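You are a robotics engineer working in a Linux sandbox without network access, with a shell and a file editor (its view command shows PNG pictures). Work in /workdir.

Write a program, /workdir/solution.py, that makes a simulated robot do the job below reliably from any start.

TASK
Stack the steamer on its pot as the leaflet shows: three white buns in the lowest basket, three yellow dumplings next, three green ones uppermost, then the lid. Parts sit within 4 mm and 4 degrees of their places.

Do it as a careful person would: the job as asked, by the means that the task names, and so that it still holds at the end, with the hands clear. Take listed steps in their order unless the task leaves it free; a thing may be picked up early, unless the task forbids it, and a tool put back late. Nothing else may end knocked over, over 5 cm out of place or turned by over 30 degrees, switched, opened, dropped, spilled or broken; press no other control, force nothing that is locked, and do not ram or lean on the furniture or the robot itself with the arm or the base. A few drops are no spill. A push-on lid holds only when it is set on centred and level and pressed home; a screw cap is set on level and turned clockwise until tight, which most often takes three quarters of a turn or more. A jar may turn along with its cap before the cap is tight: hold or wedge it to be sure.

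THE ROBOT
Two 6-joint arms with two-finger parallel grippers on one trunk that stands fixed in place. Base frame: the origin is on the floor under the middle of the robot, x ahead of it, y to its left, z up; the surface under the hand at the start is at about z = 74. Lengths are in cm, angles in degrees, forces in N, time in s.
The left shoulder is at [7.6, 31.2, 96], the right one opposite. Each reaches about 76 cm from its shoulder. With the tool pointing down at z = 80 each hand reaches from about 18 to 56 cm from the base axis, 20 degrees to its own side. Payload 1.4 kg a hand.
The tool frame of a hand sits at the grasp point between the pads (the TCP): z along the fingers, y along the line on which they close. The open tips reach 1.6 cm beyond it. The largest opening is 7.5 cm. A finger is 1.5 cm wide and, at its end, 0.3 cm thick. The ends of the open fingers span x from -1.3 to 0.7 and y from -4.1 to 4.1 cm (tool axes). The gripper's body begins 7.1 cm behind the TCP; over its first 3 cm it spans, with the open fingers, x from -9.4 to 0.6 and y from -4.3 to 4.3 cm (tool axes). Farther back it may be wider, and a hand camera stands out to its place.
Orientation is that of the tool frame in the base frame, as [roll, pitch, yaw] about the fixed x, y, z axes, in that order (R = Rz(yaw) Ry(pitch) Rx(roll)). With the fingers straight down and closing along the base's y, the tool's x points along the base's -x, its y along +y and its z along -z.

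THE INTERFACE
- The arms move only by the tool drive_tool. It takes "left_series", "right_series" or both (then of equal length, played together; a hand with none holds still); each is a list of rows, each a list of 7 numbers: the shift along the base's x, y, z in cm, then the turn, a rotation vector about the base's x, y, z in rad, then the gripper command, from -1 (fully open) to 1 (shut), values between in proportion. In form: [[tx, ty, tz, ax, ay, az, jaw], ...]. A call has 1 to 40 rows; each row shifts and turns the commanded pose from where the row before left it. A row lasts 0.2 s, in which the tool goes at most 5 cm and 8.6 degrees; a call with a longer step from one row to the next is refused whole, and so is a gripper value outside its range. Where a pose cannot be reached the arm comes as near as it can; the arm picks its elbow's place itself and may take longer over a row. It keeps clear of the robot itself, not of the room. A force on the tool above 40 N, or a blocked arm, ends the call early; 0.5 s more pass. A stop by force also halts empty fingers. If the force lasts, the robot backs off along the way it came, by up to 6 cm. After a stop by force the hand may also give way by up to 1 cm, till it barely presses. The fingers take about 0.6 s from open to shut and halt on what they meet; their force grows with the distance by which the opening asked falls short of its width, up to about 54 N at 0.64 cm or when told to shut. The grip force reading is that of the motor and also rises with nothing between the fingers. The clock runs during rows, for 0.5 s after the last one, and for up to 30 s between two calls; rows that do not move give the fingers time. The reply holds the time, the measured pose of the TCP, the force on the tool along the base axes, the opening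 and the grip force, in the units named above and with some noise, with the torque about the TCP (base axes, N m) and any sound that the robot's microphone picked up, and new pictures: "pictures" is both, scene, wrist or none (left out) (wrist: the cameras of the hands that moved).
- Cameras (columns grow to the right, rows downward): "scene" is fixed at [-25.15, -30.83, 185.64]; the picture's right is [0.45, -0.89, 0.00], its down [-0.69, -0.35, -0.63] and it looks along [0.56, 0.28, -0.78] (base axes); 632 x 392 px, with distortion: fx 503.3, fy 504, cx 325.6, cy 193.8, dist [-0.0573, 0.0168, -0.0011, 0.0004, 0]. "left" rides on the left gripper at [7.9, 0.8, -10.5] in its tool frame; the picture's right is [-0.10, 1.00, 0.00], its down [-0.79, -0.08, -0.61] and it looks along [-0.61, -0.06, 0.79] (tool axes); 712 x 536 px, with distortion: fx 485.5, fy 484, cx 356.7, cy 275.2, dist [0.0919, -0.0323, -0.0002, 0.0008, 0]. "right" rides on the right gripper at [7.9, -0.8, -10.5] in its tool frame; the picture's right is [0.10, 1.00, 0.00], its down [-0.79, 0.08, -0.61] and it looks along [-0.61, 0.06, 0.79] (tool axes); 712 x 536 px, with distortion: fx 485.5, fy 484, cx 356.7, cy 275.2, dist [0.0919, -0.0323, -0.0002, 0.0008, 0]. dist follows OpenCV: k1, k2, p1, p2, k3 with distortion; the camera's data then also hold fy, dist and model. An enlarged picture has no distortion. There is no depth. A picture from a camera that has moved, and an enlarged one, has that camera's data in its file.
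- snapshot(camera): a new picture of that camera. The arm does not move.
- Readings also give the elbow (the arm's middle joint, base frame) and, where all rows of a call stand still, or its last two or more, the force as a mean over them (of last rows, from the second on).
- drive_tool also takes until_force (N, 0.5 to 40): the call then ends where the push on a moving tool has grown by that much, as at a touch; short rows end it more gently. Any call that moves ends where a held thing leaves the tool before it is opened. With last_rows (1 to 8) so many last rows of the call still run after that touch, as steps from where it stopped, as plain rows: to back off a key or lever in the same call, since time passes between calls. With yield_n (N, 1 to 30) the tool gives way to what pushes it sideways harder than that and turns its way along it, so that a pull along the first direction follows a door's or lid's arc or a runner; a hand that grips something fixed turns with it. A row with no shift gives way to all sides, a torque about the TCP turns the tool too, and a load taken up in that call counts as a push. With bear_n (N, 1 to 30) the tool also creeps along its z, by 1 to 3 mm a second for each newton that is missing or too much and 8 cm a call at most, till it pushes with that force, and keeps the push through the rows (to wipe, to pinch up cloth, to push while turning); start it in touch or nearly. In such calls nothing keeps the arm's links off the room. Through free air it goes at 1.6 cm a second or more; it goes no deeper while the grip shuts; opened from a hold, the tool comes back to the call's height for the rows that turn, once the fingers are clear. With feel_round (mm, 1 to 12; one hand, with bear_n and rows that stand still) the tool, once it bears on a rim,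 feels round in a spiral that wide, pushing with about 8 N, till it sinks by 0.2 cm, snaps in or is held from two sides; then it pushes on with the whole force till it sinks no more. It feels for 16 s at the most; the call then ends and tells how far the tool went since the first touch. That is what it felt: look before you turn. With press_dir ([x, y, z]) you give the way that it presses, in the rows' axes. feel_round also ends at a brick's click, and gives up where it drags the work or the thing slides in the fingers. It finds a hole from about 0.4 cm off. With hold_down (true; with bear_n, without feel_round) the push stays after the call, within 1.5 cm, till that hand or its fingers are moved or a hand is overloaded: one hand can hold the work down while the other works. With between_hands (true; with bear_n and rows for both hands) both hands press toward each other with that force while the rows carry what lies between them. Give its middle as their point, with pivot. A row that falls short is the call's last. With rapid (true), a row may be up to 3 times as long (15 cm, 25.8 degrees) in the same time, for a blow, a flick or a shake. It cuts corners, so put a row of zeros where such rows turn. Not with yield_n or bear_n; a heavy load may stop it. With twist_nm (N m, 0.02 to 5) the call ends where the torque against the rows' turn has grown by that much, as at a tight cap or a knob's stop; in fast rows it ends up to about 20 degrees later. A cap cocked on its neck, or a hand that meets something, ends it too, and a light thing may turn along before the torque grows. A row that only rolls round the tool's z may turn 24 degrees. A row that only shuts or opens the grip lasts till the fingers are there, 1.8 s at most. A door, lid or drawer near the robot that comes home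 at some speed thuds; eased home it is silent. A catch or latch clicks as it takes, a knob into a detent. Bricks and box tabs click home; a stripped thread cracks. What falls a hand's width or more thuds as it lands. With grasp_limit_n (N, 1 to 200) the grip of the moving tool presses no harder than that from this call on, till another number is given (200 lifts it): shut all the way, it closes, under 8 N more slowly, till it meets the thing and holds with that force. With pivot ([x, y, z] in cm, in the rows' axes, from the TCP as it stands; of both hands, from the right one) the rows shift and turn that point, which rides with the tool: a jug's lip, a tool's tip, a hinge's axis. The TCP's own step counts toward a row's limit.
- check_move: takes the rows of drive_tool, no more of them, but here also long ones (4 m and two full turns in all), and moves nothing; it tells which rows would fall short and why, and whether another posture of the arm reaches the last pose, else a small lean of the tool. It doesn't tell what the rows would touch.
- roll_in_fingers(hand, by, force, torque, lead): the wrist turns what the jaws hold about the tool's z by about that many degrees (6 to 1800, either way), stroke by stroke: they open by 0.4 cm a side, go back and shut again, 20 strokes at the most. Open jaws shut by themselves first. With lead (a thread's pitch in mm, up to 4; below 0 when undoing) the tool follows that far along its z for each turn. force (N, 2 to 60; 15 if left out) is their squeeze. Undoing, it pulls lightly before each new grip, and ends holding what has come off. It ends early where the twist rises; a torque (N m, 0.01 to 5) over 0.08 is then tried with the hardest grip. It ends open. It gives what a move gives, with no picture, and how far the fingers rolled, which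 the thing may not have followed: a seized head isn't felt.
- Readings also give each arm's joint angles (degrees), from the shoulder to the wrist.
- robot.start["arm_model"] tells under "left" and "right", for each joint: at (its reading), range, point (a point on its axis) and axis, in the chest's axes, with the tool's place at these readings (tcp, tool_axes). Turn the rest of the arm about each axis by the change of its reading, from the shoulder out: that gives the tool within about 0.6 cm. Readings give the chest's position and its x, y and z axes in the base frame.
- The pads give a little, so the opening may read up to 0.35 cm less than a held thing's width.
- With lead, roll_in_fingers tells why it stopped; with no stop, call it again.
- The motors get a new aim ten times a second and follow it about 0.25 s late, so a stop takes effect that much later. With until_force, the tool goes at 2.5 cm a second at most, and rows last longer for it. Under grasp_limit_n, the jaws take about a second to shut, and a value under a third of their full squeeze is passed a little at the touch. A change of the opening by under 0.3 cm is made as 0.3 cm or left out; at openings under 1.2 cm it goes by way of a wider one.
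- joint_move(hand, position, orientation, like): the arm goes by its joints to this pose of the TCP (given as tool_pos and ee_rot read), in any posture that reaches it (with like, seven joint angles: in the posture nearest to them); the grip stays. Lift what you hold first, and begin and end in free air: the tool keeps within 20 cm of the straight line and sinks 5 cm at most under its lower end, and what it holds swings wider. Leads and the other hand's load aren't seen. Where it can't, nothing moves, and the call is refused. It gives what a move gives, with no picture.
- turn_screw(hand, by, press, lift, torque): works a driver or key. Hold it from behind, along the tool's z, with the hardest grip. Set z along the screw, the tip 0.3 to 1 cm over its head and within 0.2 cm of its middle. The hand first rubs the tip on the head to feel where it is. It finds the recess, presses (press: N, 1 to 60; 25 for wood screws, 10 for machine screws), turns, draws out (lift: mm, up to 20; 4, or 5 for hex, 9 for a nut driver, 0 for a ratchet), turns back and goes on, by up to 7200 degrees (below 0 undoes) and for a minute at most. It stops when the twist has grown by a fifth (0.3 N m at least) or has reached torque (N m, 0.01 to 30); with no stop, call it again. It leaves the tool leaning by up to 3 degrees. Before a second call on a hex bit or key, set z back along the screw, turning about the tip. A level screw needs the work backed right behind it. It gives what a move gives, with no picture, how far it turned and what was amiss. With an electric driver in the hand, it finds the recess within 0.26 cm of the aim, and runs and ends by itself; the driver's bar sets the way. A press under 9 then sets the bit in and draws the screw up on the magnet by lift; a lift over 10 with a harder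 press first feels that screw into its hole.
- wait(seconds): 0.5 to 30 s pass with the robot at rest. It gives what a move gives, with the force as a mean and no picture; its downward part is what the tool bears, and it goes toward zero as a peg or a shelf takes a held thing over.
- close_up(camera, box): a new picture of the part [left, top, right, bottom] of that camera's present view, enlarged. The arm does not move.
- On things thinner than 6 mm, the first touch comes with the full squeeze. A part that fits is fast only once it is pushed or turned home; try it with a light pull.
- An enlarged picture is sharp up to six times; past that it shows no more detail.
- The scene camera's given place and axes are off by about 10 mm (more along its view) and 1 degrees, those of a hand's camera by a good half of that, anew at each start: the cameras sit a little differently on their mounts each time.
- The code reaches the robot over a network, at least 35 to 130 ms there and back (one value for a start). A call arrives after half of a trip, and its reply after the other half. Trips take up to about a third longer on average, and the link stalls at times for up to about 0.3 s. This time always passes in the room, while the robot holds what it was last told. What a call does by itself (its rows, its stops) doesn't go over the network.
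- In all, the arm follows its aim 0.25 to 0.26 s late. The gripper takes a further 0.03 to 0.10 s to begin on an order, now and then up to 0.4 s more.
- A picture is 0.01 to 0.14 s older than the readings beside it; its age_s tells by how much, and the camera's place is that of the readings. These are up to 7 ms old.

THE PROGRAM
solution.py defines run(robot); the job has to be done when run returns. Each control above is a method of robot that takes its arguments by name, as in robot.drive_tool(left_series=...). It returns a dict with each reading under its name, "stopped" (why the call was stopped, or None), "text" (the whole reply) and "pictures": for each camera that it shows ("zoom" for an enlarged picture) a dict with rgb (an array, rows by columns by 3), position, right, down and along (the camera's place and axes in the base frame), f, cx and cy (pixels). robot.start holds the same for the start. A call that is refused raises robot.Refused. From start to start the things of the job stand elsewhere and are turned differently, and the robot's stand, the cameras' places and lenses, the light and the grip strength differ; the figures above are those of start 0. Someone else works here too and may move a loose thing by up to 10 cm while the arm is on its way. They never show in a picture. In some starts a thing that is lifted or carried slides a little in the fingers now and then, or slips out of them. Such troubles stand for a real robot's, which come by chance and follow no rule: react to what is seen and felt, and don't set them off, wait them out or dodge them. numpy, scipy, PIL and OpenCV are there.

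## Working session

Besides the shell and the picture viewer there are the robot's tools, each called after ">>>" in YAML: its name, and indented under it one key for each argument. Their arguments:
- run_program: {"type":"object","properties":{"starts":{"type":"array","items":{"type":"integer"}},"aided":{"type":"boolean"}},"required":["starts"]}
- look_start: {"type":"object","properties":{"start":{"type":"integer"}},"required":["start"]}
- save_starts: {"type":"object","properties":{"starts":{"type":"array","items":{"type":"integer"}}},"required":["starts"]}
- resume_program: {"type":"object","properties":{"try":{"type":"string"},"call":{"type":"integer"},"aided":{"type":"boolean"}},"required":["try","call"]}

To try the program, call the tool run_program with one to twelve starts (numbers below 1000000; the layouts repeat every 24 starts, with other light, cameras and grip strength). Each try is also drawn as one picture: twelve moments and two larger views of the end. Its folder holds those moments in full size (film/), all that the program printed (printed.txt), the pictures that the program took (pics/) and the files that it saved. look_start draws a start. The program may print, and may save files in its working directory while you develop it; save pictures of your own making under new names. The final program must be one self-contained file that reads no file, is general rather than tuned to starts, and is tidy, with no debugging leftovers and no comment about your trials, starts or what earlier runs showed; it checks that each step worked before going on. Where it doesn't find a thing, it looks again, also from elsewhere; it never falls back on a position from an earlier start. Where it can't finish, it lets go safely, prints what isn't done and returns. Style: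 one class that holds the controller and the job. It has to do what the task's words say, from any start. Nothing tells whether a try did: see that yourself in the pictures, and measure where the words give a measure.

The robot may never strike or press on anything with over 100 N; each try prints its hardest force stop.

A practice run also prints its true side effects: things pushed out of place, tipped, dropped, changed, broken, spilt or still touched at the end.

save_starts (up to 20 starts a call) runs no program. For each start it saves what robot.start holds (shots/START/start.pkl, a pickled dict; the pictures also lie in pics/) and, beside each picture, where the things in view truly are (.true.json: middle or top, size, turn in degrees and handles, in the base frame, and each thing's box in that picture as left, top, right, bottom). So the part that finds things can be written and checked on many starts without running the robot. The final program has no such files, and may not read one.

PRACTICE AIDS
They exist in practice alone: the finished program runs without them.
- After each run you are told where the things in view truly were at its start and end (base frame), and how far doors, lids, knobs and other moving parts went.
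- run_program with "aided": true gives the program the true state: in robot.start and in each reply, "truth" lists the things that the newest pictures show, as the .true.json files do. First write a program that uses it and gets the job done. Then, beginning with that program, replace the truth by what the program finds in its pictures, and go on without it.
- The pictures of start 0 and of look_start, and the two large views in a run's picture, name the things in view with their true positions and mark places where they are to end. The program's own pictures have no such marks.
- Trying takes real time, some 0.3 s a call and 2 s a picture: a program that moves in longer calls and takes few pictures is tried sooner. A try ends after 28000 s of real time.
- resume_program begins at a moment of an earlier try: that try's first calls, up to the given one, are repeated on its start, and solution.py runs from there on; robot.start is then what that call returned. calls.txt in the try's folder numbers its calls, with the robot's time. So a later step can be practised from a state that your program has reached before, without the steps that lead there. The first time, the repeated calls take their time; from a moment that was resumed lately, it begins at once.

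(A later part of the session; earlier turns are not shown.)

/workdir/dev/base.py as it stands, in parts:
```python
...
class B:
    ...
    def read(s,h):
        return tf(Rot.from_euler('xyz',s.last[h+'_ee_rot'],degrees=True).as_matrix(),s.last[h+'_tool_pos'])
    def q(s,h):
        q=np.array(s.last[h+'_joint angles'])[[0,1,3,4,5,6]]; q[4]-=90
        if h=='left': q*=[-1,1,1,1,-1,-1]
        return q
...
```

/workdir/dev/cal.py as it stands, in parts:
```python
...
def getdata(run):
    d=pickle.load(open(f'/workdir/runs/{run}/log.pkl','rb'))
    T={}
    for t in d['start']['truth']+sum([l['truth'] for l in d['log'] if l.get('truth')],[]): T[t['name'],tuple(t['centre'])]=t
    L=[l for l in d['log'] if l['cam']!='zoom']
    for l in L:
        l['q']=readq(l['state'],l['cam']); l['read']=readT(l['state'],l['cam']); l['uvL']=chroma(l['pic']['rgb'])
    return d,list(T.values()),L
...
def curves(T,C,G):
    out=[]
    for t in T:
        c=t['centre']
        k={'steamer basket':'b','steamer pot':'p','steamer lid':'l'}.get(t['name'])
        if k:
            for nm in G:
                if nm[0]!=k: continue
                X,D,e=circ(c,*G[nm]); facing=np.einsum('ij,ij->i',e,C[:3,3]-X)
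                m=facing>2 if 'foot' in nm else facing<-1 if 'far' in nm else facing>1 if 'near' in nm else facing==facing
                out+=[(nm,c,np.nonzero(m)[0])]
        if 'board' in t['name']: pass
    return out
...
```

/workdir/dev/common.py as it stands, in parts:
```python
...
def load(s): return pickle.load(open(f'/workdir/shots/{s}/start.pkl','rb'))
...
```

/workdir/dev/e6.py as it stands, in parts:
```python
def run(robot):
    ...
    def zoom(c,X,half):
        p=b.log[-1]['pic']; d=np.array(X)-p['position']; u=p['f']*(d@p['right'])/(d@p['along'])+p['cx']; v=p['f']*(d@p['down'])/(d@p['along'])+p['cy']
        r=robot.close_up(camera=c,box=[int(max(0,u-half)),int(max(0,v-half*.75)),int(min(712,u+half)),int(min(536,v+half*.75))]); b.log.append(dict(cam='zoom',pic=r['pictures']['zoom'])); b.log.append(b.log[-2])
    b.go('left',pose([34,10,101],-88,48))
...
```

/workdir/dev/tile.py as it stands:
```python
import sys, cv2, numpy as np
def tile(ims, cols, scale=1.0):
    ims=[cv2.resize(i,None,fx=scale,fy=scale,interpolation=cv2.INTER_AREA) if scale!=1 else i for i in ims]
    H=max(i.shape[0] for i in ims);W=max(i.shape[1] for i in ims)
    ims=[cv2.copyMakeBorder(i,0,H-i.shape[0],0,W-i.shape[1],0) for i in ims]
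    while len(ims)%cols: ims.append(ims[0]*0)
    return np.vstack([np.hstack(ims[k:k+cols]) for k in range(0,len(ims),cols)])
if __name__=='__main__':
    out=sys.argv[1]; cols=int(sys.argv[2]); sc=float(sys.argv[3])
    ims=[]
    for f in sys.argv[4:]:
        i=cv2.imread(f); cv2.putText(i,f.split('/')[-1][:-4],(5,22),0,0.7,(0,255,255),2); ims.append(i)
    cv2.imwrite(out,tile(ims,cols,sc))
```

```bash
mkdir -p /workdir/src; cd /workdir/src; cat > a_head.py <<'EOF'
"""Stack the dumpling steamer on its pot as the leaflet shows.

Both hand cameras look at the table. One Kalman filter matches the outlines of the
parts to the pictures and so learns where the parts are and how each arm truly
differs from its readings. Every part is then picked, measured in the hand, set
down and checked, in the order of the leaflet. Lengths are in cm, angles in degrees.
"""
from types import SimpleNamespace as Record

import cv2
import numpy as np
from numpy.linalg import inv, norm
from scipy.spatial.transform import Rotation

# ---------------------------------------------------------------- the robot
HANDS = ("left", "right")
OTHER = {"left": "right", "right": "left"}
SIDE = {"left": 1, "right": -1}
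AXES = np.eye(3)[[2, 1, 1, 1, 0, 2]]
UPPER_ARM, FOREARM, ELBOW_SET = 26.4, np.hypot(6, 24.5), np.arctan2(6, 24.5)
STRETCH = 51.0                                   # shoulder to wrist, just short of straight
JOINT_LOW = np.array([-100, -80, 15, -83, -82, -113])
JOINT_HIGH = np.array([100, 112, 165, 83, 82, 113])
FRICTION = np.array([0.25, 1.25, 0.9, 0.85, 0.8, 0.85])  # how far a joint trails its aim
BACKLASH = np.array([0.13, 0.07, 0.02, 0.02, 0.08, 0.04])
LINK_MASSES = ((1, (0, 0, 13), 1.2), (2, (-5, 0, 12), 1.0), (3, (0, 0, 5), 0.45),
               (4, (0, 0, 1), 0.4), (5, (0, 0, 7), 0.7))
FULL_OPENING = 7.5
FINGERTIP = (0.55, 0.13, 1.6)                    # x, y beyond the pad, z

# What the filter learns about an arm, six numbers each: usual value and spread.
ARM_ERRORS = {
    "zero": (np.zeros(6), [2, 2, 2, 2.5, 2.5, 2.5]),
    "stand": (np.zeros(6), [1, 1, 1, 1, 1, 1]),
    "mount": (np.zeros(6), [0.5, 0.5, 0.5, 0.7, 0.7, 0.7]),
    "play": (BACKLASH, [0.05] * 6),
    "sag": ([0, 0.04, 0.03, 0.35, 0.8, 0.5], [0.01, 0.04, 0.04, 0.25, 0.4, 0.3]),
    "wobble": (np.zeros(6), [0.06, 0.06, 0.06, 0.1, 0.1, 0.1]),
}

# ---------------------------------------------------------------- the parts
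TABLE, BOARD_TOP = 74.0, 75.2
FOOT, FLOOR = 0.8, 1.4                           # a basket's foot and slats, above its bottom
WALL = 7.55                                      # radius of the middle of a basket's wall
RING = 3.65                                      # radius on which the dumplings sit
LAYERS = ("bun", "shumai", "green")

# rings: (radius, height, half that shows it); hull: (radius, height) of a convex body;
# solids: (inner radius, outer radius, bottom, top); spots: (radius, height) showing the tint.
SHAPES = {
    "pot": Record(
        radius=8.3, height=6.0, tint="plain", spots=[(7.8, 6.0)],
        rings=[(8.28, 6.0, "far"), (8.3, 6.0, "near"), (7.31, 5.85, "far face"), (7.35, 6.0, "near face")],
        sides=[], solids=[(7.3, 8.3, 0, 6.0), (0, 7.4, 0, 0.3)]),
    "basket": Record(
        radius=7.9, height=5.8, tint="yellow", spots=[(7.55, 5.8)],
        rings=[(7.91, 5.8, "far"), (7.9, 5.78, "near"), (7.2, 5.68, "far face"), (7.3, 5.8, "near face"),
               (7.9, FOOT, "near")],
        sides=[(7.9, 1.2, 5.4)], solids=[(7.2, 7.9, FOOT, 5.8), (0, 7.0, 0, FLOOR)]),
    "lid": Record(
        radius=7.9, height=5.9, tint="yellow", spots=[(5.0, 3.6)],
        rings=[(7.9, 3.0, "far"), (7.9, 3.0, "near"), (7.9, FOOT, "near")],
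        sides=[(7.9, 1.1, 2.7)], solids=[(0, 7.9, FOOT, 3.1), (0, 5.0, 0, 3.8), (0, 3.0, 0, 4.1), (0, 1.3, 0, 5.9)]),
    "bun": Record(
        radius=2.3, height=3.4, tint="white", spots=[(1.0, 2.6)],
        hull=[(1.5, 0), (2.0, .3), (2.27, .9), (2.3, 1.3), (2.15, 1.9), (1.7, 2.5), (1.0, 2.95), (.45, 3.35)],
        solids=[(0, 2.3, 0, 1.9), (0, 1.8, 0, 2.6), (0, 0.9, 0, 3.4)]),
    "shumai": Record(
        radius=1.85, height=3.2, tint="pink", spots=[(0.8, 3.0)],
        hull=[(1.5, 0), (1.75, .3), (1.85, 1.2), (1.8, 2.9)],
        solids=[(0, 1.85, 0, 3.2)]),
    "green": Record(
        radius=2.0, height=3.2, tint="green", spots=[(0.9, 2.4)],
        hull=[(1.3, 0), (1.74, .28), (1.97, .85), (2.0, 1.22), (1.87, 1.8), (1.48, 2.35), (.87, 2.78), (.4, 3.15)],
        solids=[(0, 2.0, 0, 1.8), (0, 1.6, 0, 2.45), (0, 0.8, 0, 3.2)]),
}
OUTLINE_ERROR = np.array([0.03, 0.03, 0.03, 0.2, 0.2, 0.2])
SOFT_OUTLINE_ERROR = np.array([0.05, 0.05, 0.05, 3, 3, 3])
STANDING = (1.0, 1.0, 0.02, 0.1, 0.1)            # spread of a thing newly found on a flat top


# ---------------------------------------------------------------- geometry
def frame(shift=(0, 0, 0), turn=(0, 0, 0)):
    """Transforms from shifts and rotation vectors. Like all helpers here, it takes stacks."""
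    shift, turn = np.broadcast_arrays(np.asarray(shift, float), np.asarray(turn, float))
    pose = np.zeros(shift.shape[:-1] + (4, 4))
    rotation = Rotation.from_rotvec(np.radians(turn).reshape(-1, 3)).as_matrix()
    pose[..., :3, :3] = rotation.reshape(shift.shape[:-1] + (3, 3))
    pose[..., :3, 3] = shift
    pose[..., 3, 3] = 1
    return pose


def nudge(six):
    return frame(six[..., :3], six[..., 3:])


def spin(axis, angle):
    return frame(turn=np.asarray(angle, float)[..., None] * np.eye(3)[axis])


def apply(pose, points):
    return np.asarray(points) @ np.swapaxes(pose[..., :3, :3], -1, -2) + pose[..., None, :3, 3]


def step(start, end):
    """The shift and the rotation vector, in outer axes, from one pose to another."""
    rotation = end[..., :3, :3] @ np.swapaxes(start[..., :3, :3], -1, -2)
    turn = Rotation.from_matrix(rotation.reshape(-1, 3, 3)).as_rotvec(degrees=True)
    return np.concatenate([end[..., :3, 3] - start[..., :3, 3], turn.reshape(rotation.shape[:-1])], -1)


def unit(vectors):
    return vectors / np.maximum(norm(vectors, axis=-1, keepdims=True), 1e-9)


def level(angle):
    angle = np.radians(angle)
    return np.stack([np.cos(angle), np.sin(angle), 0 * angle], -1)


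def bearing(vector):
    return np.degrees(np.arctan2(vector[..., 1], vector[..., 0]))


def wrap(angle, period=360):
    return (angle + period / 2) % period - period / 2


def grid(*axes):
    return [a.ravel() for a in np.meshgrid(*axes, indexing="ij")]


def tool_pose(place, heading, tilt):
    """Fingers down, then raised by tilt toward heading; the camera hangs below and behind."""
    return frame(place) @ spin(2, heading) @ spin(1, 180 - np.asarray(tilt, float))


# ---------------------------------------------------------------- the arm as it reads
def shoulder(hand):
    return np.array([6.0, 30.0 * SIDE[hand], 96.0])


def links(hand, joints):
    """The frames of the six joints and of the tool."""
    origins = (shoulder(hand), (2, 0, 0), (0, 0, UPPER_ARM), (-6, 0, 24.5), (0, 0, 7.41), (0, 0, 0))
    frames = [np.eye(4)]
    for i, origin in enumerate(origins):
        frames.append(frames[-1] @ frame(origin, joints[..., i, None] * AXES[i]))
    return frames[1:] + [frames[-1] @ frame((4.4, 0, 16.62))]


def forward(hand, joints):
    return links(hand, joints)[-1]


def inverse(hand, pose):
    """Joint angles for a tool pose, and the room left to the arm's limits (below 0: out of reach)."""
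    x_axis, z_axis = pose[..., :3, 0], pose[..., :3, 2]
    wrist = pose[..., :3, 3] - 4.4 * x_axis - 16.62 * z_axis - shoulder(hand)
    swing = bearing(wrist)
    ahead, across = level(swing), level(swing + 90)
    pitch = np.arctan2((z_axis * ahead).sum(-1), z_axis[..., 2]) % (2 * np.pi)
    out = norm(wrist[..., :2], axis=-1) - 2 - 7.41 * np.sin(pitch)
    up = wrist[..., 2] - 7.41 * np.cos(pitch)
    span = np.hypot(out, up)
    bend = np.arccos(np.clip((span ** 2 - UPPER_ARM ** 2 - FOREARM ** 2) / (2 * UPPER_ARM * FOREARM), -1, 1))
    lean = np.arctan2(out, up) - np.arctan2(FOREARM * np.sin(bend), UPPER_ARM + FOREARM * np.cos(bend))
    unrolled = ahead * np.cos(pitch)[..., None] - np.sin(pitch)[..., None] * AXES[0]
    roll = np.arctan2((np.cross(unrolled, x_axis) * z_axis).sum(-1), (unrolled * x_axis).sum(-1))
    yaw = -np.arcsin(np.clip((z_axis * across).sum(-1), -1, 1))
    elbow = bend + ELBOW_SET
    joints = np.degrees(np.stack([np.radians(swing), lean, elbow, pitch - lean - elbow, yaw, roll], -1))
    room = np.minimum(joints - JOINT_LOW, JOINT_HIGH - joints).min(-1) / 5
    return joints, np.minimum(room, STRETCH - span)


def weight_torques(hand, joints):
    frames = links(hand, joints)
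    torques = np.zeros(joints.shape)
    for link, centre, mass in LINK_MASSES:
        centre = apply(frames[link], [centre])[..., 0, :]
        for j in range(link + 1):
            moment = np.cross(centre - frames[j][..., :3, 3], (0, 0, -0.0981 * mass))
            torques[..., j] += (moment * (frames[j][..., :3, :3] @ AXES[j])).sum(-1)
    return torques


def finger(side, opening):
    """Points on the edges of one wedge-shaped finger, in the tool frame."""
    low, high = np.arange(1.6, -7.1, -0.43), np.array([1.6, 1, 0.3, -0.5, -1.4, -2.4, -3.9, -5, -7])
    z = np.r_[low, high]
    x = np.r_[0.65 + 0 * low, np.interp(-high, [-1.6, 0.3, 2.4, 3.9, 5, 7], [-0.7, -2.3, -4.4, -6.2, -8.6, -9.4])]
    thickness = np.minimum(0.3 + 0.27 * (1.6 - z), 2.6)
    return np.vstack([np.c_[x, side * (opening / 2 + t), z] for t in (0 * z, thickness)])


# ---------------------------------------------------------------- pictures
def project(view, points):
    """Pixels of points given in the camera's frame."""
    depth = np.maximum(points[..., 2], 1.0)
    x, y = points[..., 0] / depth, points[..., 1] / depth
    k1, k2, p1, p2 = view.distortion[:4]
    r2 = np.minimum(x * x + y * y, 1.5)
    gain = 1 + r2 * (k1 + k2 * r2)
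    return np.stack([x * gain + 2 * p1 * x * y + p2 * (r2 + 2 * x * x),
                     y * gain + 2 * p2 * x * y + p1 * (r2 + 2 * y * y)], -1) * view.focal + view.centre


def lookup(image, pixels, *layer):
    """Values of an image (or of layers of a stack of images) at the nearest pixels."""
    rows, columns = image.shape[-2:]
    return image[(*layer, np.clip(pixels[..., 1] + 0.5, 0, rows - 1).astype(int),
                  np.clip(pixels[..., 0] + 0.5, 0, columns - 1).astype(int))]


def edge_maps(soft):
    """For eight directions, how surely an edge runs near each pixel (fine and coarse), and the grain."""
    gx, gy = (cv2.Sobel(soft, cv2.CV_32F, *order, scale=0.125) for order in ((1, 0), (0, 1)))
    xx, xy, yy = (cv2.blur((a * b).sum(2), (3, 3)) for a, b in ((gx, gx), (gx, gy), (gy, gy)))
    grain = max(0.12, 2.5 * float(np.sqrt(np.percentile(xx + yy, 30))))
    fine, coarse = [], []
    for c, s, _ in level(np.arange(8) * 22.5).tolist():
        across = c * c * xx + 2 * c * s * xy + s * s * yy
        strength = np.sqrt(np.maximum(across - 4 * (xx + yy - across), 0))
        sure = (255 * strength / (strength + grain)).astype(np.uint8)
        fine.append(cv2.blur(sure, (3, 3)))
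        coarse.append(cv2.blur(cv2.dilate(sure, np.ones((7, 7))), (5, 5)))
    return np.array(fine), np.array(coarse), grain


def tint_maps(rgb):
    """Which pixels have which colour, with the greys of the picture taken as neutral."""
    log = np.log(cv2.GaussianBlur(rgb.astype(np.float32), (0, 0), 1.2) + 6)
    red, blue, light = log[..., 0] - log[..., 1], log[..., 2] - log[..., 1], log.mean(2)
    grey = (light > np.percentile(light, 50)) & (abs(red) < 0.25) & (abs(blue) < 0.3)
    white = light.max()
    if grey.any():
        red, blue, white = red - np.median(red[grey]), blue - np.median(blue[grey]), np.median(light[grey])
    plain = (abs(red) < 0.15) & (blue > -0.2)
    return {"green": (red < -0.14) & (blue < -0.25), "pink": (red > 0.14) & (blue > -0.22),
            "yellow": (red > -0.02) & (blue < -0.16), "plain": plain,
            "white": plain & (light > white - 0.6), "dark": light < white - 0.6}


def outline(kind, eye):
    """Points and tangents of the edges that a part shows to an eye, all in the part's frame."""
    shape = SHAPES[kind]
    if kind in LAYERS:
        sight = eye - (0, 0, shape.height / 2)
        first = unit(np.cross(sight, (1e-3, 0, 1)))
        circle = level(np.arange(5, 360, 10.0))
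        normals = circle[:, :1] * first + circle[:, 1:2] * np.cross(unit(sight), first)
        normals = unit(normals + sight * 0.85 * shape.radius / (sight @ sight))
        radii, heights = np.array(shape.hull).T
        extent = np.outer(norm(normals[:, :2], axis=1), radii) + np.outer(normals[:, 2], heights)
        outermost = extent.argmax(1)
        points = np.c_[unit(normals[:, :2]) * radii[outermost, None], heights[outermost]]
        return points, unit(np.cross(normals, sight))
    points, tangents = [], []
    outward = level(np.arange(0, 360, 5.0))
    for radius, height, half in shape.rings:
        ring = outward * radius + (0, 0, height)
        sight = unit(eye - ring)
        keep = (sight * outward).sum(1) * (1 if "near" in half else -1) > 0.02
        if "face" in half:
            keep &= sight[:, 2] > 0.25
        points.append(ring[keep])
        tangents.append(np.cross(AXES[0], outward[keep]))
    for radius, bottom, top in shape.sides:
        heights = np.arange(bottom, top, 0.5)
        if norm(eye[:2]) > 1.1 * radius:
            for side in (-1, 1):
                angle = bearing(eye) + side * np.degrees(np.arccos(radius / norm(eye[:2])))
                points.append(radius * level(angle) + np.outer(heights, AXES[0]))
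                tangents.append(np.tile(AXES[0], (len(heights), 1)))
    return np.vstack(points), np.vstack(tangents)


def blocks(kind, points, eye):
    """Which points a part hides from an eye, all in the part's frame."""
    ray = eye - points
    hidden = np.zeros(len(points), bool)
    a, b = (ray[:, :2] ** 2).sum(1) + 1e-9, (ray[:, :2] * points[:, :2]).sum(1)
    for inner, outer, bottom, top in SHAPES[kind].solids:
        radius = (inner + outer) / 2 if inner else outer - 0.15
        root = np.sqrt(np.maximum(b * b - a * ((points[:, :2] ** 2).sum(1) - radius ** 2), 0))
        enter, leave = (-b - root) / a, (-b + root) / a
        for first, last in ((enter, enter), (leave, leave)) if inner else ((enter, leave),):
            first, last = np.maximum(first, 0), np.minimum(last, 1)
            heights = points[:, 2] + np.array([first, last]) * ray[:, 2]
            hidden |= (root > 0) & (first <= last) & (heights.max(0) > bottom + 0.05) & (heights.min(0) < top - 0.12)
    return hidden


def edge_pixels(view, pose, points, tangents):
    """Pixels of edge points of a part at a pose in the camera's frame, and the normals there."""
    pixels = project(view, apply(pose, points))
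    along = unit(project(view, apply(pose, points + 0.05 * tangents)) - pixels)
    return pixels, along[..., ::-1] * (1, -1)


def edge_score(view, maps, poses, points, tangents):
    """For each pose, the summed edge strength under the outline and the number of points in view."""
    normals = edge_pixels(view, poses[len(poses) // 2], points, tangents)[1]
    directions = np.round(bearing(normals) / 22.5).astype(int) % 8
    pixels = project(view, apply(poses, points))
    shown = lookup(view.clear, pixels) > 0
    return (lookup(maps, pixels, directions) * shown).sum(1) / 255, shown.sum(1)


def trace(view, pixels, normals, reach):
    """How far along each normal the picture's edge lies, and whether there is one."""
    offsets = np.arange(-reach - 1, reach + 1.1, 0.5)
    line = pixels[:, None] + offsets[:, None] * normals[:, None]
    along = normals[:, None, ::-1] * (1, -1)
    colours = sum(cv2.remap(view.soft, (line + k * along).astype(np.float32), None, cv2.INTER_LINEAR)
                  for k in (-2, 0, 2)) / 3
    slope, offsets = norm(colours[:, 2:] - colours[:, :-2], axis=2), offsets[1:-1]
    peaks = (slope[:, 1:-1] >= slope[:, :-2]) & (slope[:, 1:-1] >= slope[:, 2:])
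    best = np.argmax(peaks * slope[:, 1:-1] * np.exp(-0.5 * (offsets[1:-1] / reach) ** 2), 1)
    rows = np.arange(len(pixels))
    before, at, after = (slope[rows, best + k] for k in range(3))
    shift = 0.25 * (before - after) / np.minimum(before - 2 * at + after, -1e-6)
    return offsets[best + 1] + np.clip(shift, -0.25, 0.25), peaks[rows, best] & (at > view.grain)


class Unfinished(Exception):
    """A step of the job cannot be done."""


EOF
cat > b_est.py <<'EOF'
class Steamer:
    """The controller and the job."""

    def __init__(self, robot):
        self.robot = robot
        self.random = np.random.default_rng(0)
        self.things = []
        self.board = None
        self.state = np.concatenate([usual for _ in HANDS for usual, _ in ARM_ERRORS.values()]).astype(float)
        self.covariance = np.diag(np.concatenate([spread for _ in HANDS for _, spread in ARM_ERRORS.values()]) ** 2)
        self.arms, self.posture = {}, {}
        for i, hand in enumerate(HANDS):
            joints = self.read_joints(robot.start, hand)
            first = 6 * len(ARM_ERRORS) * i
            self.arms[hand] = Record(
                aim=joints.copy(), jaw=-1.0, friction=np.array([FRICTION, FRICTION]), load=None,
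                mount=inv(self.read_pose(robot.start, hand)) @ self.read_camera(robot.start["pictures"][hand]),
                errors={name: slice(first + 6 * k, first + 6 * k + 6) for k, name in enumerate(ARM_ERRORS)})
            self.posture[hand] = Record(joints=joints, slack=np.zeros(6), opening=FULL_OPENING)

    # ------------------------------------------------------------ readings
    @staticmethod
    def read_pose(reply, hand):
        turn = Rotation.from_euler("xyz", reply[hand + "_ee_rot"], degrees=True).as_rotvec(degrees=True)
        return frame(reply[hand + "_tool_pos"], turn)

    @staticmethod
    def read_camera(picture):
        axes = np.array([picture["right"], picture["down"], picture["along"]], float).T
        return frame(picture["position"], Rotation.from_matrix(axes).as_rotvec(degrees=True))

    def read_joints(self, reply, hand):
        """The joint readings, sharpened by the tool's place, which is read more finely."""
        joints = np.array(reply[hand + "_joint angles"], float)[[0, 1, 3, 4, 5, 6]] - (0, 0, 0, 0, 90, 0)
        if hand == "left":
            joints *= (-1, 1, 1, 1, -1, -1)
        pose = forward(hand, joints)
        slopes = step(pose, forward(hand, joints + 0.01 * np.eye(6)))[:, :3] / 0.01
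        miss = reply[hand + "_tool_pos"] - pose[:3, 3]
        return joints + slopes @ np.linalg.solve(slopes.T @ slopes + 0.02 * np.eye(3), miss)

    # ------------------------------------------------------------ the estimate
    def assume(self, posture):
        """Take the arms to be in this posture; the part of their error that is local fades."""
        for hand in HANDS:
            keep = np.exp(-norm(posture[hand].joints - self.posture[hand].joints) / 20)
            wobble = self.arms[hand].errors["wobble"]
            self.state[wobble] *= keep
            self.covariance[wobble] *= keep
            self.covariance[:, wobble] *= keep
            self.covariance[wobble, wobble] += (1 - keep ** 2) * np.diag(ARM_ERRORS["wobble"][1]) ** 2
        self.posture = dict(posture)

    def tool(self, hand, state=None, joints=None):
        """Where the tool truly is at the present joint readings, or would be at others."""
        state = self.state if state is None else state
        joints = self.posture[hand].joints if joints is None else joints
        error = {name: state[..., part] for name, part in self.arms[hand].errors.items()}
        true = (joints + error["zero"] + error["play"] * self.posture[hand].slack
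                + error["sag"] * weight_torques(hand, joints))
        stand = frame(shoulder(hand)) @ nudge(error["stand"]) @ frame(-shoulder(hand))
        return stand @ forward(hand, true) @ frame((0, 0, -12)) @ nudge(error["wobble"]) @ frame((0, 0, 12))

    def mount(self, hand, state=None):
        state = self.state if state is None else state
        return self.arms[hand].mount @ nudge(state[..., self.arms[hand].errors["mount"]])

    def camera(self, hand, state=None):
        return self.tool(hand, state) @ self.mount(hand, state)

    def own_pose(self, thing, state=None):
        """A thing's pose in the frame of the hand that holds it, else in the room."""
        five = (self.state if state is None else state)[..., thing.part]
        return thing.origin @ frame(five[..., :3], five[..., [3, 4, 4]] * (1, 1, 0))

    def pose(self, thing, state=None):
        pose = self.own_pose(thing, state)
        return self.tool(thing.hand, state) @ pose if thing.hand else pose

    def place(self, thing):
        return self.pose(thing)[:3, 3]

    def add(self, kind, place, spread=STANDING):
        size = len(self.state)
        self.state, self.covariance = np.pad(self.state, (0, 5)), np.pad(self.covariance, (0, 5))
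        thing = Record(kind=kind, part=slice(size, size + 5), hand=None, grain=None, done=False)
        self.things.append(thing)
        self.reset(thing, frame(place), spread)
        return thing

    def reset(self, thing, pose, spread, hand=None):
        """Forget where a thing was, and expect it near this pose in the room or in a hand."""
        thing.origin, thing.hand = pose, hand
        self.state[thing.part] = 0
        self.covariance[thing.part] = self.covariance[:, thing.part] = 0
        self.loosen(thing, spread)

    def loosen(self, thing, spread):
        self.covariance[thing.part, thing.part] += np.diag(spread) ** 2

    def slopes(self, function):
        values = function(self.state + np.vstack([0 * self.state, 0.01 * np.eye(len(self.state))]))
        return values[0], (values[1:] - values[0]).T / 0.01

    def correct(self, predict, measured, noise):
        """An iterated Kalman update with a measurement of predict(state)."""
        before = self.state
        for _ in range(3):
            expected, slopes = self.slopes(predict)
            gain = np.linalg.solve(slopes @ self.covariance @ slopes.T + noise, slopes @ self.covariance).T
            self.state = before + gain @ (measured - expected + slopes @ (self.state - before))
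        self.covariance = self.covariance - gain @ slopes @ self.covariance
        self.covariance = (self.covariance + self.covariance.T) / 2

    # ------------------------------------------------------------ seeing
    def develop(self, hand, picture):
        rgb = np.asarray(picture["rgb"])
        soft = cv2.GaussianBlur(np.sqrt(rgb.astype(np.float32)), (0, 0), 0.8)
        fine, coarse, grain = edge_maps(soft)
        return Record(hand=hand, posture=dict(self.posture), soft=soft, fine=fine, coarse=coarse, grain=grain,
                      tints=tint_maps(rgb), distortion=picture["dist"], seen=[], missed=[],
                      focal=np.array([picture["f"], picture["fy"]]), centre=np.array([picture["cx"], picture["cy"]]))

    def enter(self, view, fingers=True):
        """Go to the moment of a view, and mark the pixels that the robot itself does not cover."""
        self.assume(view.posture)
        view.pose = self.camera(view.hand)
        view.clear = np.zeros(view.soft.shape[:2], np.uint8)
        view.clear[6:-60, 6:-6] = 1
        for hand in HANDS[:2] if fingers else [OTHER[view.hand]]:
            into_view = inv(view.pose) @ self.tool(hand)
            for side in (-1, 1):
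                points = apply(into_view, finger(side, self.posture[hand].opening))
                if points[:, 2].min() > 2:
                    hull = cv2.convexHull(project(view, points).astype(np.int32))
                    cv2.fillConvexPoly(view.clear, hull, 0)
                    cv2.polylines(view.clear, [hull], True, 0, 8)
        centres, radii = self.bulk(OTHER[view.hand], self.posture[OTHER[view.hand]].joints)
        centres = apply(inv(view.pose), centres)
        for centre, pixel, radius in zip(centres, project(view, centres), radii):
            if centre[2] > 4 and abs(pixel).max() < 2000:
                cv2.circle(view.clear, pixel.astype(int).tolist(), int(radius * view.focal[0] / centre[2]), 0, -1)

    def unhidden(self, view, points, skip=None):
        """Which of these points in the room no known thing hides."""
        shown = np.ones(len(points), bool)
        for thing in self.things:
            if thing is not skip:
                local = apply(inv(self.pose(thing)), np.vstack([points, view.pose[:3, 3]]))
                shown &= ~blocks(thing.kind, local[:-1], local[-1])
        return shown

    def visible(self, view, kind, pose, skip=None):
        """The part of an outline that no part hides, for a pose in the camera's frame."""
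        eye = inv(pose)[:3, 3]
        points, tangents = outline(kind, eye)
        keep = self.unhidden(view, apply(view.pose @ pose, points), skip) & (apply(pose, points)[:, 2] > 4)
        if kind not in LAYERS:
            keep &= ~blocks(kind, points, eye)
        return points[keep], tangents[keep]

    def hunt(self, view, pose, spread, points, tangents):
        """The change of pose, within its spread, that lays an outline best on the picture's edges."""
        best, factor = np.zeros(6), np.linalg.cholesky(spread)
        trials = self.random.normal(size=(40, 6)) @ factor.T
        blur = np.median(project(view, apply(pose @ nudge(trials), points)).std(0).max(1))
        count, width = int(np.clip(25 * blur ** 2, 200, 5000)), 1.5
        while blur * width > 1.5:
            trials = best + width * self.random.normal(size=(count, 6)) @ factor.T
            trials[count // 2] = best
            maps = view.coarse if blur * width > 6 else view.fine
            total, shown = edge_score(view, maps, pose @ nudge(trials), points, tangents)
            oddness = (np.linalg.solve(factor, trials.T) ** 2).sum(0)
            best = trials[np.argmax(total / np.maximum(shown, 0.7 * shown[count // 2] + 1) - 0.003 * oddness)]
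            count, width = 400, 0.55 * width
        return best

    def match(self, view, thing):
        """Fit a thing's outline to a view and learn from it. True if found, None if out of sight."""
        def relative(state):
            return step(np.eye(4), inv(self.camera(view.hand, state) @ pose) @ self.pose(thing, state))

        soft = thing.kind in LAYERS
        view.pose = self.camera(view.hand)
        pose = inv(view.pose) @ self.pose(thing)
        points, tangents = self.visible(view, thing.kind, pose, thing)
        needed = 16 if soft else 40
        if lookup(view.clear, project(view, apply(pose, points))).sum() < needed or pose[2, 3] > 60:
            return None
        error = np.diag(SOFT_OUTLINE_ERROR if soft else OUTLINE_ERROR) ** 2
        slopes = self.slopes(relative)[1]
        spread = slopes @ self.covariance @ slopes.T + error
        spread[5], spread[:, 5], spread[5, 5] = 0, 0, 1e-4
        change = self.hunt(view, pose, spread, points, tangents)
        scale = max(1.0, 25 / pose[2, 3]) * (1.5 if soft else 1)
        for reach in (3.5, 2.5, 2, 2):
            points, tangents = self.visible(view, thing.kind, pose @ nudge(change), thing)
            pixels, normals = edge_pixels(view, pose @ nudge(change), points, tangents)
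            keep = lookup(view.clear, pixels) > 0
            if keep.sum() < 0.7 * needed:
                return None
            points, pixels, normals = points[keep], pixels[keep], normals[keep]
            offsets, found = trace(view, pixels, normals, reach * scale)
            moved = project(view, apply(pose @ nudge(change + 0.01 * np.eye(6)), points))
            rows, more = ((moved - pixels) * normals).sum(2).T / 0.01, np.zeros(6)
            for _ in range(4):
                misfit = offsets - rows @ more
                weights = found / (1 + (misfit / (0.3 * reach * scale)) ** 2) / (0.7 * scale) ** 2
                certainty = rows.T @ (rows * weights[:, None]) + 1e-4 * np.eye(6)
                pull = rows.T @ (weights * offsets)
                more = np.linalg.solve(certainty + inv(spread), pull - inv(spread) @ change)
            change = change + more
        support = np.mean(found & (abs(misfit) < 1.2 * scale))
        oddness = change @ inv(spread) @ change
        view.log = getattr(view, "log", []) + [(thing, support, oddness, len(points), pixels, found)]
        if support < 0.55 or oddness > 40:
            return False
        self.correct(relative, change - more + np.linalg.solve(certainty, pull), inv(certainty) + error)
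        return True

    def study(self, view):
        """Match all known things to a view, the best known first."""
        self.enter(view)
        view.seen, view.missed = [], []
        doubt = np.diag(self.covariance)
        for thing in sorted(self.things, key=lambda t: (t.hand is not None, t.kind in LAYERS, doubt[t.part][:3].sum())):
            gripped = thing.kind in LAYERS and norm(self.place(thing) - self.tool(view.hand)[:3, 3]) < 3.5
            if gripped:
                self.enter(view, fingers=False)
            found = self.match(view, thing)
            if found is not None:
                (view.seen if found else view.missed).append(thing)
            if gripped:
                self.enter(view)
        return view

    def learn_fingertips(self, views):
        """The fingertips stay dark in all views of a camera; they tell how it sits on the hand."""
        view = views[0]
        mean = np.mean([v.soft.mean(2) for v in views], 0)
        opening = view.posture[view.hand].opening
        for side in (-1, 1):
            tip = np.array([FINGERTIP]) * (1, side, 1) + (0, side * opening / 2, 0)
            column, row = project(view, apply(inv(self.mount(view.hand)), tip))[0].astype(int)
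            top, left = max(row - 80, 0), max(column - 80, 0)
            window = mean[top:row + 120, left:column + 80]
            dark = window < (np.percentile(window, 8) + np.percentile(window[:60], 50)) / 2
            labels = cv2.connectedComponents(dark.astype(np.uint8))[1]
            rows, columns = np.nonzero(labels == np.bincount(labels[-1], labels[-1] > 0).argmax())
            if rows.min() > 0:
                pixel = (left + columns[rows < rows.min() + 3].mean(), top + rows.min())
                self.correct(lambda state: project(view, apply(inv(self.mount(view.hand, state)), tip))[..., 0, :],
                             np.array(pixel), 2.0 ** 2 * np.eye(2))

    def coloured_spots(self, view):
        """The green dumplings and the pink tops of the yellow ones: (kind, height, pixel, place)."""
        spots = []
        for kind, height, radius in (("green", 1.5, 1.85), ("shumai", 2.8, 1.2)):
            mask = cv2.morphologyEx(view.tints[SHAPES[kind].tint].astype(np.uint8), cv2.MORPH_CLOSE, np.ones((5, 5)))
            _, _, boxes, centres = cv2.connectedComponentsWithStats(mask)
            for (left, top, width, tall, area), pixel in zip(boxes[1:], centres[1:]):
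                ray = view.pose[:3, :3] @ np.r_[(pixel - view.centre) / view.focal, 1]
                depth = (BOARD_TOP + height - view.pose[2, 3]) / min(ray[2], -0.1)
                size = max(width, tall) * depth / view.focal[0] / 2
                whole = min(left, top) > 0 and view.clear[top:top + tall, left:left + width].mean() > 0.97
                if whole and area > 0.6 * width * tall and 0.7 < size / radius < 1.4 and depth < 55:
                    spots.append((kind, height, pixel, view.pose[:3, 3] + depth * ray - (0, 0, height)))
        return spots

    def rough_in(self, views):
        """Bring the arms' errors down to millimetres, with the coloured dumplings as landmarks."""
        for view in views:
            self.enter(view)
            spots = self.coloured_spots(view)
            pairs = [(i, thing, self.place(thing) - spot[3]) for i, spot in enumerate(spots)
                     for thing in self.things if thing.kind == spot[0]]
            shifts = np.array([shift for _, _, shift in pairs]).reshape(-1, 3)
            known = {}
            if len(pairs) and norm(shifts, axis=1).min() < 10:
                agree = norm(shifts[:, None] - shifts, axis=2) < 2.5
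                best = np.argmax(agree.sum(1) - norm(shifts, axis=1) / 5 - 9 * (norm(shifts, axis=1) > 10))
                known = {i: thing for (i, thing, _), same in zip(pairs, agree[best]) if same}
            for i in sorted(range(len(spots)), key=lambda i: i not in known):
                kind, height, pixel, place = spots[i]
                thing = known.get(i) or self.add(kind, place, (10, 10, 0.1, 0.1, 0.1))
                self.correct(lambda state: project(view, apply(
                    inv(self.camera(view.hand, state)) @ self.pose(thing, state), [(0, 0, height)]))[..., 0, :],
                    pixel, 2.5 ** 2 * np.eye(2))
        self.things = []

    def bulk(self, hand, joints):
        """Balls (centres, radii) that cover an arm's forearm, wrist, gripper body and camera."""
        lens = self.mount(hand)[:3]
        balls = [(-0.6, y, -8.5, 1.6) for y in (-4.5, -1.5, 1.5, 4.5)]
        balls += [(x, y, -8.5, 2.0) for x in (-4, -8) for y in (-4, 0, 4)]
        balls += [(-4.4, 0, z, 3.4) for z in (-11.5, -14.5, -17.5)]
        balls += [(*(lens[:, 3] - 0.7 * lens[:, 2]), 1.8), (5.2, 0, -11, 0.9), (2.6, 0, -11, 0.9)]
        balls = np.array(balls)
        frames = links(hand, joints + self.state[self.arms[hand].errors["zero"]])
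        forearm = apply(frames[2], [(-6, 0, z) for z in (0, 6, 12, 18, 24.5)])
        centres = [apply(self.tool(hand, joints=joints), balls[:, :3]), forearm, apply(frames[3], [(0, 0, 4)])]
        return np.concatenate(centres, -2), np.r_[balls[:, 3], [4.0] * 6]

EOF
cd /workdir/dev; cat > off.py <<'EOF'
import sys, pickle, time, glob
src=''.join(open(f).read() for f in sorted(glob.glob('/workdir/src/[a-y]_*.py')))
exec(src)
from tile import tile
np.set_printoptions(precision=2,suppress=True,linewidth=190)
KIND={'steamer pot':'pot','steamer basket':'basket','steamer lid':'lid','pork bun':'bun','shumai dumpling':'shumai','cabbage dumpling':'green'}
def loadrun(run):
    d=pickle.load(open(f'/workdir/runs/{run}/log.pkl','rb'))
    S=Steamer(Record(start=d['start'])); V=[]
    for l in d['log']:
        if l['cam']=='zoom': continue
        po={}
        for h in HANDS:
            q=S.read_joints(l['state'],h); po[h]=Record(joints=q,slack=np.clip((q-l['cmd'][h])/[.15,.5,.5,.5,.4,.4],-1,1),opening=l['state'][h+'_gripper_width'])
        S.posture=po; v=S.develop(l['cam'],l['pic']); v.rgb=l['pic']['rgb']; V.append(v)
    T={}
    for t in d['start']['truth']+sum([l['truth'] for l in d['log'] if l.get('truth')],[]):
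        if t['name'] in KIND: T[t['name'],tuple(t['centre'])]=t
    return S,V,list(T.values())
def overlay(v):
    im=v.rgb[...,::-1].copy()
    cs,_=cv2.findContours(v.clear,cv2.RETR_LIST,cv2.CHAIN_APPROX_SIMPLE); cv2.drawContours(im,cs,-1,(255,128,0),1)
    for th,sup,odd,n,px,f in getattr(v,'log',[]):
        for u,k in zip(px,f): cv2.circle(im,tuple((u*16).astype(int).tolist()),14,(0,0,255) if k else (255,0,255),-1,cv2.LINE_AA,4)
        cv2.putText(im,'%s %.2f %.0f'%(th.kind[:2],sup,odd),tuple((px.mean(0)-(35,0)).astype(int).tolist()),0,.5,(255,0,0) if sup>.55 and odd<40 else (0,255,255),2)
    return im
def align(A,B):
    a,b=A.mean(0),B.mean(0); H=(A-a)[:,:2].T@(B-b)[:,:2]; th=np.degrees(np.arctan2(H[0,1]-H[1,0],H[0,0]+H[1,1]))
    return frame([b[0],b[1],0],[0,0,th])@frame([-a[0],-a[1],0])
EOF
cat > t1.py <<'EOF'
exec(open('off.py').read())
for run in ('005_start3','005_start9','005_start14'):
    t0=time.time(); S,V,T=loadrun(run); t1=time.time()
    L=[v for v in V if v.hand=='left'][:6]; R=[v for v in V if v.hand=='right'][:6]
    S.learn_fingertips(L); S.learn_fingertips(R)
    print(run,'develop',(t1-t0)/len(V),'mount',S.state[12:18],S.state[48:54])
    class K(list): pass
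    keep=[]; add=S.add
    S.add=lambda *a:(keep.append(add(*a)),keep[-1])[1]
    S.rough_in(L+R); print('t',time.time()-t1)
    P=np.array([S.place(t) for t in keep]); Q=np.array([min((t['centre'] for t in T if KIND[t['name']]==k.kind),key=lambda c:norm(c-p)) for k,p in zip(keep,P)])
    G=align(P,Q); print([k.kind for k in keep],step(np.eye(4),G),(apply(G,P)-Q)[:,:2].T)
    for t in T:
        k=KIND[t['name']]; add(k,apply(inv(G),[[*t['centre'][:2],BOARD_TOP if k in LAYERS else TABLE]])[0])
    S.covariance*=2; t1=time.time()
    for v in L+R: S.study(v)
    print('study',(time.time()-t1)/12,[(len(v.seen),len(v.missed)) for v in L+R])
    P=np.array([S.place(t) for t in S.things]); Q=np.array([t['centre'] for t in T]); G=align(P,Q); print((apply(G,P)-Q)[:,:2].T)
    if run=='005_start3': cv2.imwrite('t.png',tile([overlay(v) for v in L[:4]+R[:2]],3,.9))
EOF
python t1.py
```

```text
005_start3 develop 0.06894568034580775 mount [ 0.44 -0.31 -0.27  0.16  0.22 -0.04] [-0.29 -0.34  0.06  0.16 -0.17  0.13]
t 0.2384662628173828
['green', 'green', 'green', 'shumai', 'shumai', 'shumai'] [-0.17 -0.06  0.    0.    0.    0.48] [[-0.05 -0.04 -0.05  0.07  0.05  0.01]
 [-0.01 -0.04 -0.01  0.03  0.05 -0.02]]
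study 0.20898060003916422 [(5, 0), (11, 0), (7, 0), (3, 0), (11, 0), (8, 0), (6, 0), (9, 0), (10, 0), (7, 0), (9, 0), (9, 0)]
[[-0.03 -0.18  0.05  0.07  0.07 -0.17  0.05 -0.06 -0.05 -0.04  0.03  0.04  0.01  0.21]
 [ 0.03 -0.16 -0.03  0.05  0.05 -0.09  0.1  -0.14  0.08  0.23 -0.06  0.03 -0.07 -0.02]]
005_start9 develop 0.0709159958119295 mount [ 0.07 -0.16 -0.15  0.1  -0.    0.38] [ 0.52 -0.35  0.33  0.16  0.29 -0.21]
t 0.2513244152069092
['green', 'green', 'green', 'shumai', 'shumai', 'shumai'] [ 0.28 -0.12  0.    0.    0.   -0.09] [[-0.04  0.   -0.04  0.05  0.01  0.02]
 [ 0.05 -0.06 -0.02  0.02  0.01  0.  ]]
study 0.20634645223617554 [(5, 0), (12, 0), (7, 0), (3, 0), (11, 0), (8, 0), (7, 0), (10, 0), (9, 0), (7, 0), (10, 0), (9, 0)]
[[-0.04 -0.14 -0.06  0.07  0.03 -0.21 -0.03 -0.05  0.01  0.    0.01  0.06  0.08  0.25]
 [ 0.01 -0.19  0.01 -0.    0.01 -0.08  0.06 -0.02 -0.03  0.17 -0.04  0.01 -0.05  0.12]]
005_start14 develop 0.057063856903387576 mount [ 0.25  0.2   0.81 -0.12  0.18  0.12] [ 0.57  0.63  0.72 -0.35  0.37 -0.28]
t 0.23507475852966309
['green', 'green', 'green', 'shumai', 'shumai', 'shumai'] [ 0.17 -0.33  0.    0.    0.    0.57] [[-0.05 -0.02 -0.09  0.02  0.08  0.05]
 [-0.    0.   -0.04 -0.05  0.06  0.03]]
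study 0.20994112888971964 [(4, 0), (12, 0), (6, 0), (3, 0), (12, 0), (7, 0), (8, 0), (10, 0), (9, 0), (5, 0), (10, 0), (10, 0)]
[[ 0.01 -0.17  0.09  0.09  0.12 -0.15  0.02 -0.14 -0.1   0.04 -0.04  0.05  0.03  0.16]
 [ 0.02 -0.15 -0.01  0.02  0.05 -0.05  0.17 -0.13  0.01  0.12 -0.12  0.   -0.07  0.13]]
```

View /workdir/dev/t.png

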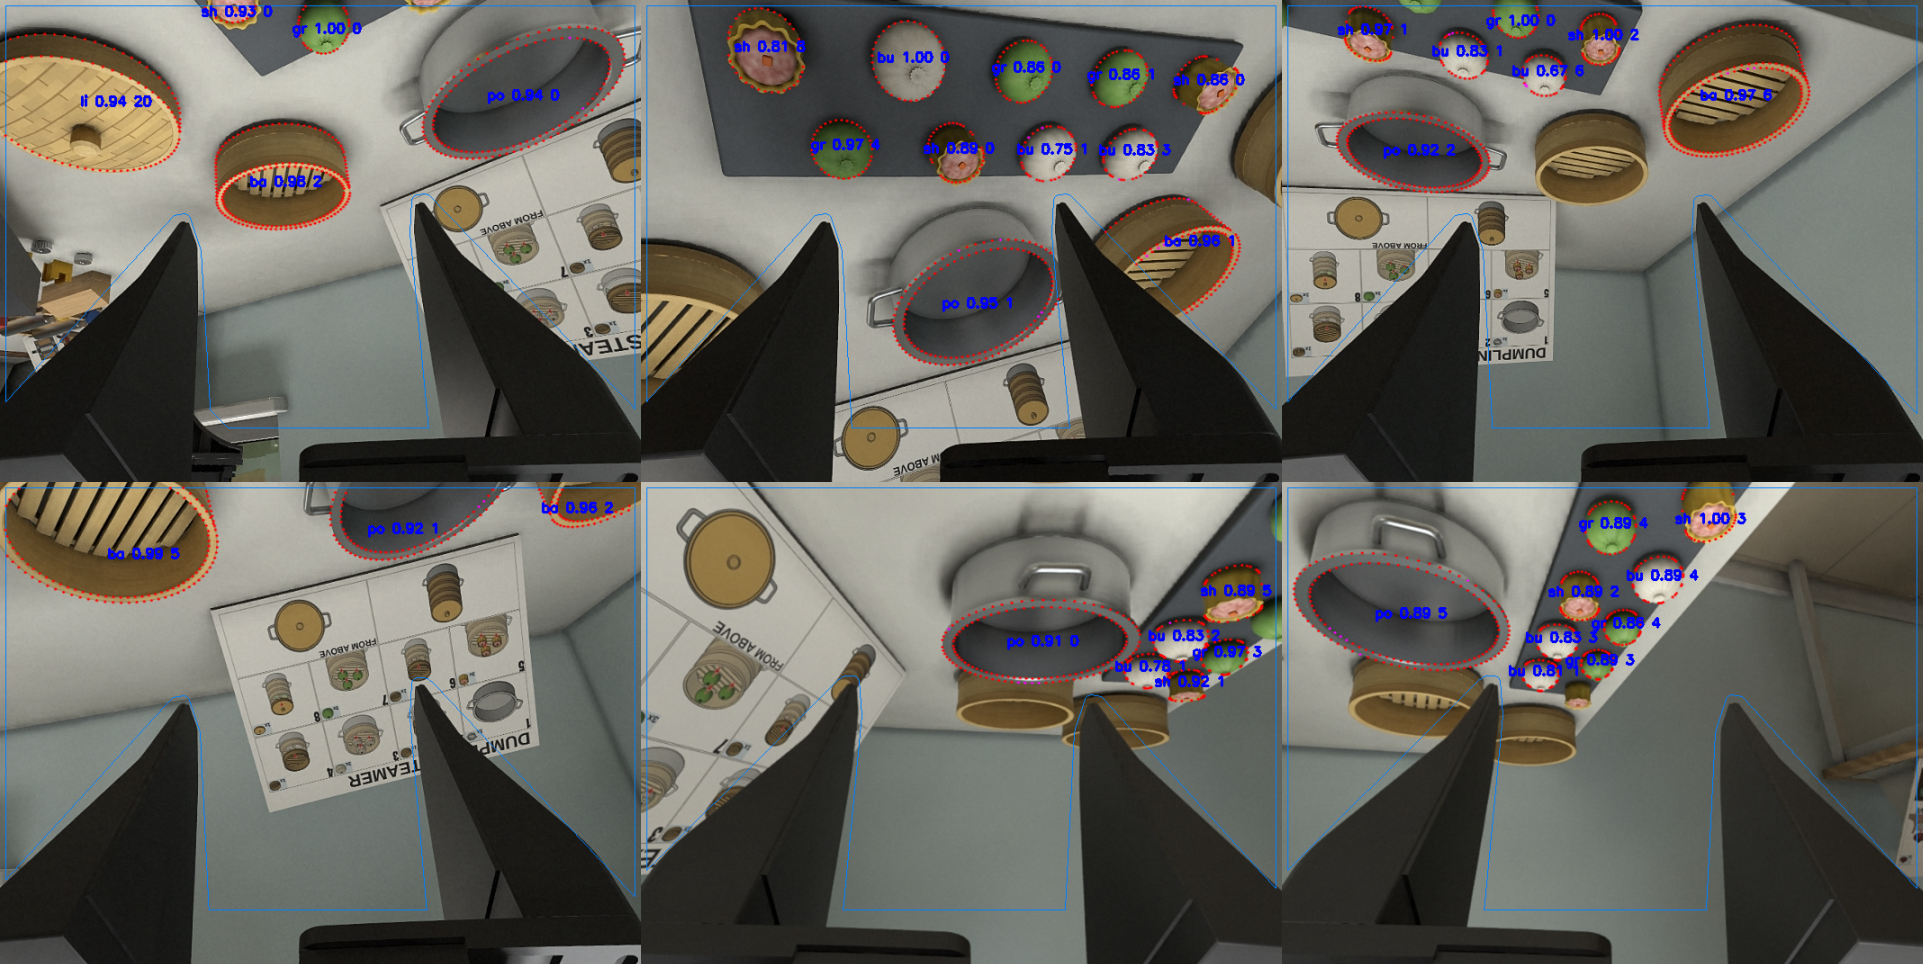

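```bash
cd /workdir/dev; cat > t2.py <<'EOF'
exec(open('off.py').read())
from scipy.optimize import least_squares
D={k:[] for k in LAYERS}; ALL=[]
for run in ('005_start3','005_start9','005_start14'):
    S,V,T=loadrun(run)
    L=[v for v in V if v.hand=='left']; R=[v for v in V if v.hand=='right']
    S.learn_fingertips(L[:8]); S.learn_fingertips(R[:8]); S.rough_in(L[:8]+R[:8])
    for t in T:
        k=KIND[t['name']]
        if k in('pot','basket'): S.add(k,[*t['centre'][:2],TABLE],(.03,.03,.01,.05,.05))
    for h in HANDS: 
        e=S.arms[h].errors['stand']; S.covariance[e,e]+=np.diag([.3,.3,0,0,0,.5])**2
    S.covariance[:72,:72]*=2
    for v in V: S.study(v)
    print(run,sum(len(v.missed) for v in V))
    S.covariance[:72,:72]*=2
    for v in V:
        S.study(v); v.pose=S.camera(v.hand); v.T=T; v.ok=len(v.seen)>=2
        if not v.ok: continue
        base=list(S.things)
        for t in T:
            k=KIND[t['name']]
            if k in LAYERS: S.things.append(Record(kind=k,part=slice(72,77),origin=frame([*t['centre'][:2],BOARD_TOP])@inv(frame(S.state[72:75])),hand=None))
        for th in S.things[len(base):]:
            pose=inv(v.pose)@S.pose(th)
            if pose[2,3]>36 or pose[2,3]<8: continue
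            P,Tn=S.visible(v,th.kind,pose,th)
            if len(P)<5: continue
            px,n=edge_pixels(v,pose,P,Tn); k=lookup(v.clear,px)>0
            off,f=trace(v,px,n,.3*485/pose[2,3])
            eye=inv(pose)[:3,3]; N=unit(np.cross(Tn,eye-P)); N*=np.sign((N*(P-[0,0,1.6])).sum(1))[:,None]
            d=((project(v,apply(pose,P+.01*N))-px)*n).sum(1)/.01
            for i in np.nonzero(k&f)[0]: D[th.kind].append((np.degrees(np.arcsin(N[i,2])),P[i]@N[i]+off[i]/d[i],off[i]/d[i]))
        S.things=base
    ALL+=[Record(rgb=v.rgb,pose=v.pose,T=T,focal=v.focal,centre=v.centre,distortion=v.distortion,clear=v.clear,soft=v.soft,grain=v.grain) for v in V if v.ok]
pickle.dump(ALL,open('views.pkl','wb'))
for k in D:
    a=np.array(D[k]); print(k,len(a))
    for e in range(-70,80,10):
        m=abs(a[:,0]-e)<5
        if m.sum()>10: print('  el',e,m.sum(),'off %.3f iqr %.3f'%(np.median(a[m,2]),np.subtract(*np.percentile(a[m,2],[75,25]))))
pickle.dump(D,open('supp.pkl','wb'))
EOF
python t2.py
```

```text
005_start3 0
005_start9 0
005_start14 0
bun 2244
  el -60 30 off 0.056 iqr 0.095
  el -50 106 off 0.047 iqr 0.090
  el -40 169 off 0.032 iqr 0.231
  el -30 182 off 0.042 iqr 0.147
  el -20 182 off -0.024 iqr 0.196
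  el -10 172 off -0.060 iqr 0.184
  el 0 135 off -0.016 iqr 0.164
  el 10 265 off 0.011 iqr 0.181
  el 20 215 off 0.057 iqr 0.154
  el 30 224 off 0.074 iqr 0.164
  el 40 266 off 0.061 iqr 0.089
  el 50 206 off 0.040 iqr 0.076
  el 60 86 off 0.072 iqr 0.063
shumai 2568
  el -60 22 off 0.076 iqr 0.063
  el -50 77 off 0.124 iqr 0.162
  el -40 191 off 0.088 iqr 0.163
  el -30 240 off 0.057 iqr 0.189
  el -20 192 off 0.009 iqr 0.176
  el -10 192 off 0.008 iqr 0.159
  el 0 155 off -0.006 iqr 0.193
  el 10 329 off -0.020 iqr 0.190
  el 20 260 off -0.014 iqr 0.227
  el 30 338 off -0.022 iqr 0.212
  el 40 347 off -0.021 iqr 0.164
  el 50 164 off -0.002 iqr 0.136
  el 60 57 off 0.011 iqr 0.084
green 3714
  el -50 88 off 0.087 iqr 0.215
  el -40 209 off 0.054 iqr 0.196
  el -30 379 off 0.059 iqr 0.218
  el -20 347 off 0.013 iqr 0.186
  el -10 342 off -0.009 iqr 0.167
  el 0 237 off -0.015 iqr 0.180
  el 10 454 off 0.001 iqr 0.184
  el 20 383 off 0.052 iqr 0.160
  el 30 529 off 0.071 iqr 0.103
  el 40 487 off 0.068 iqr 0.073
  el 50 194 off 0.051 iqr 0.067
  el 60 52 off 0.068 iqr 0.126
```

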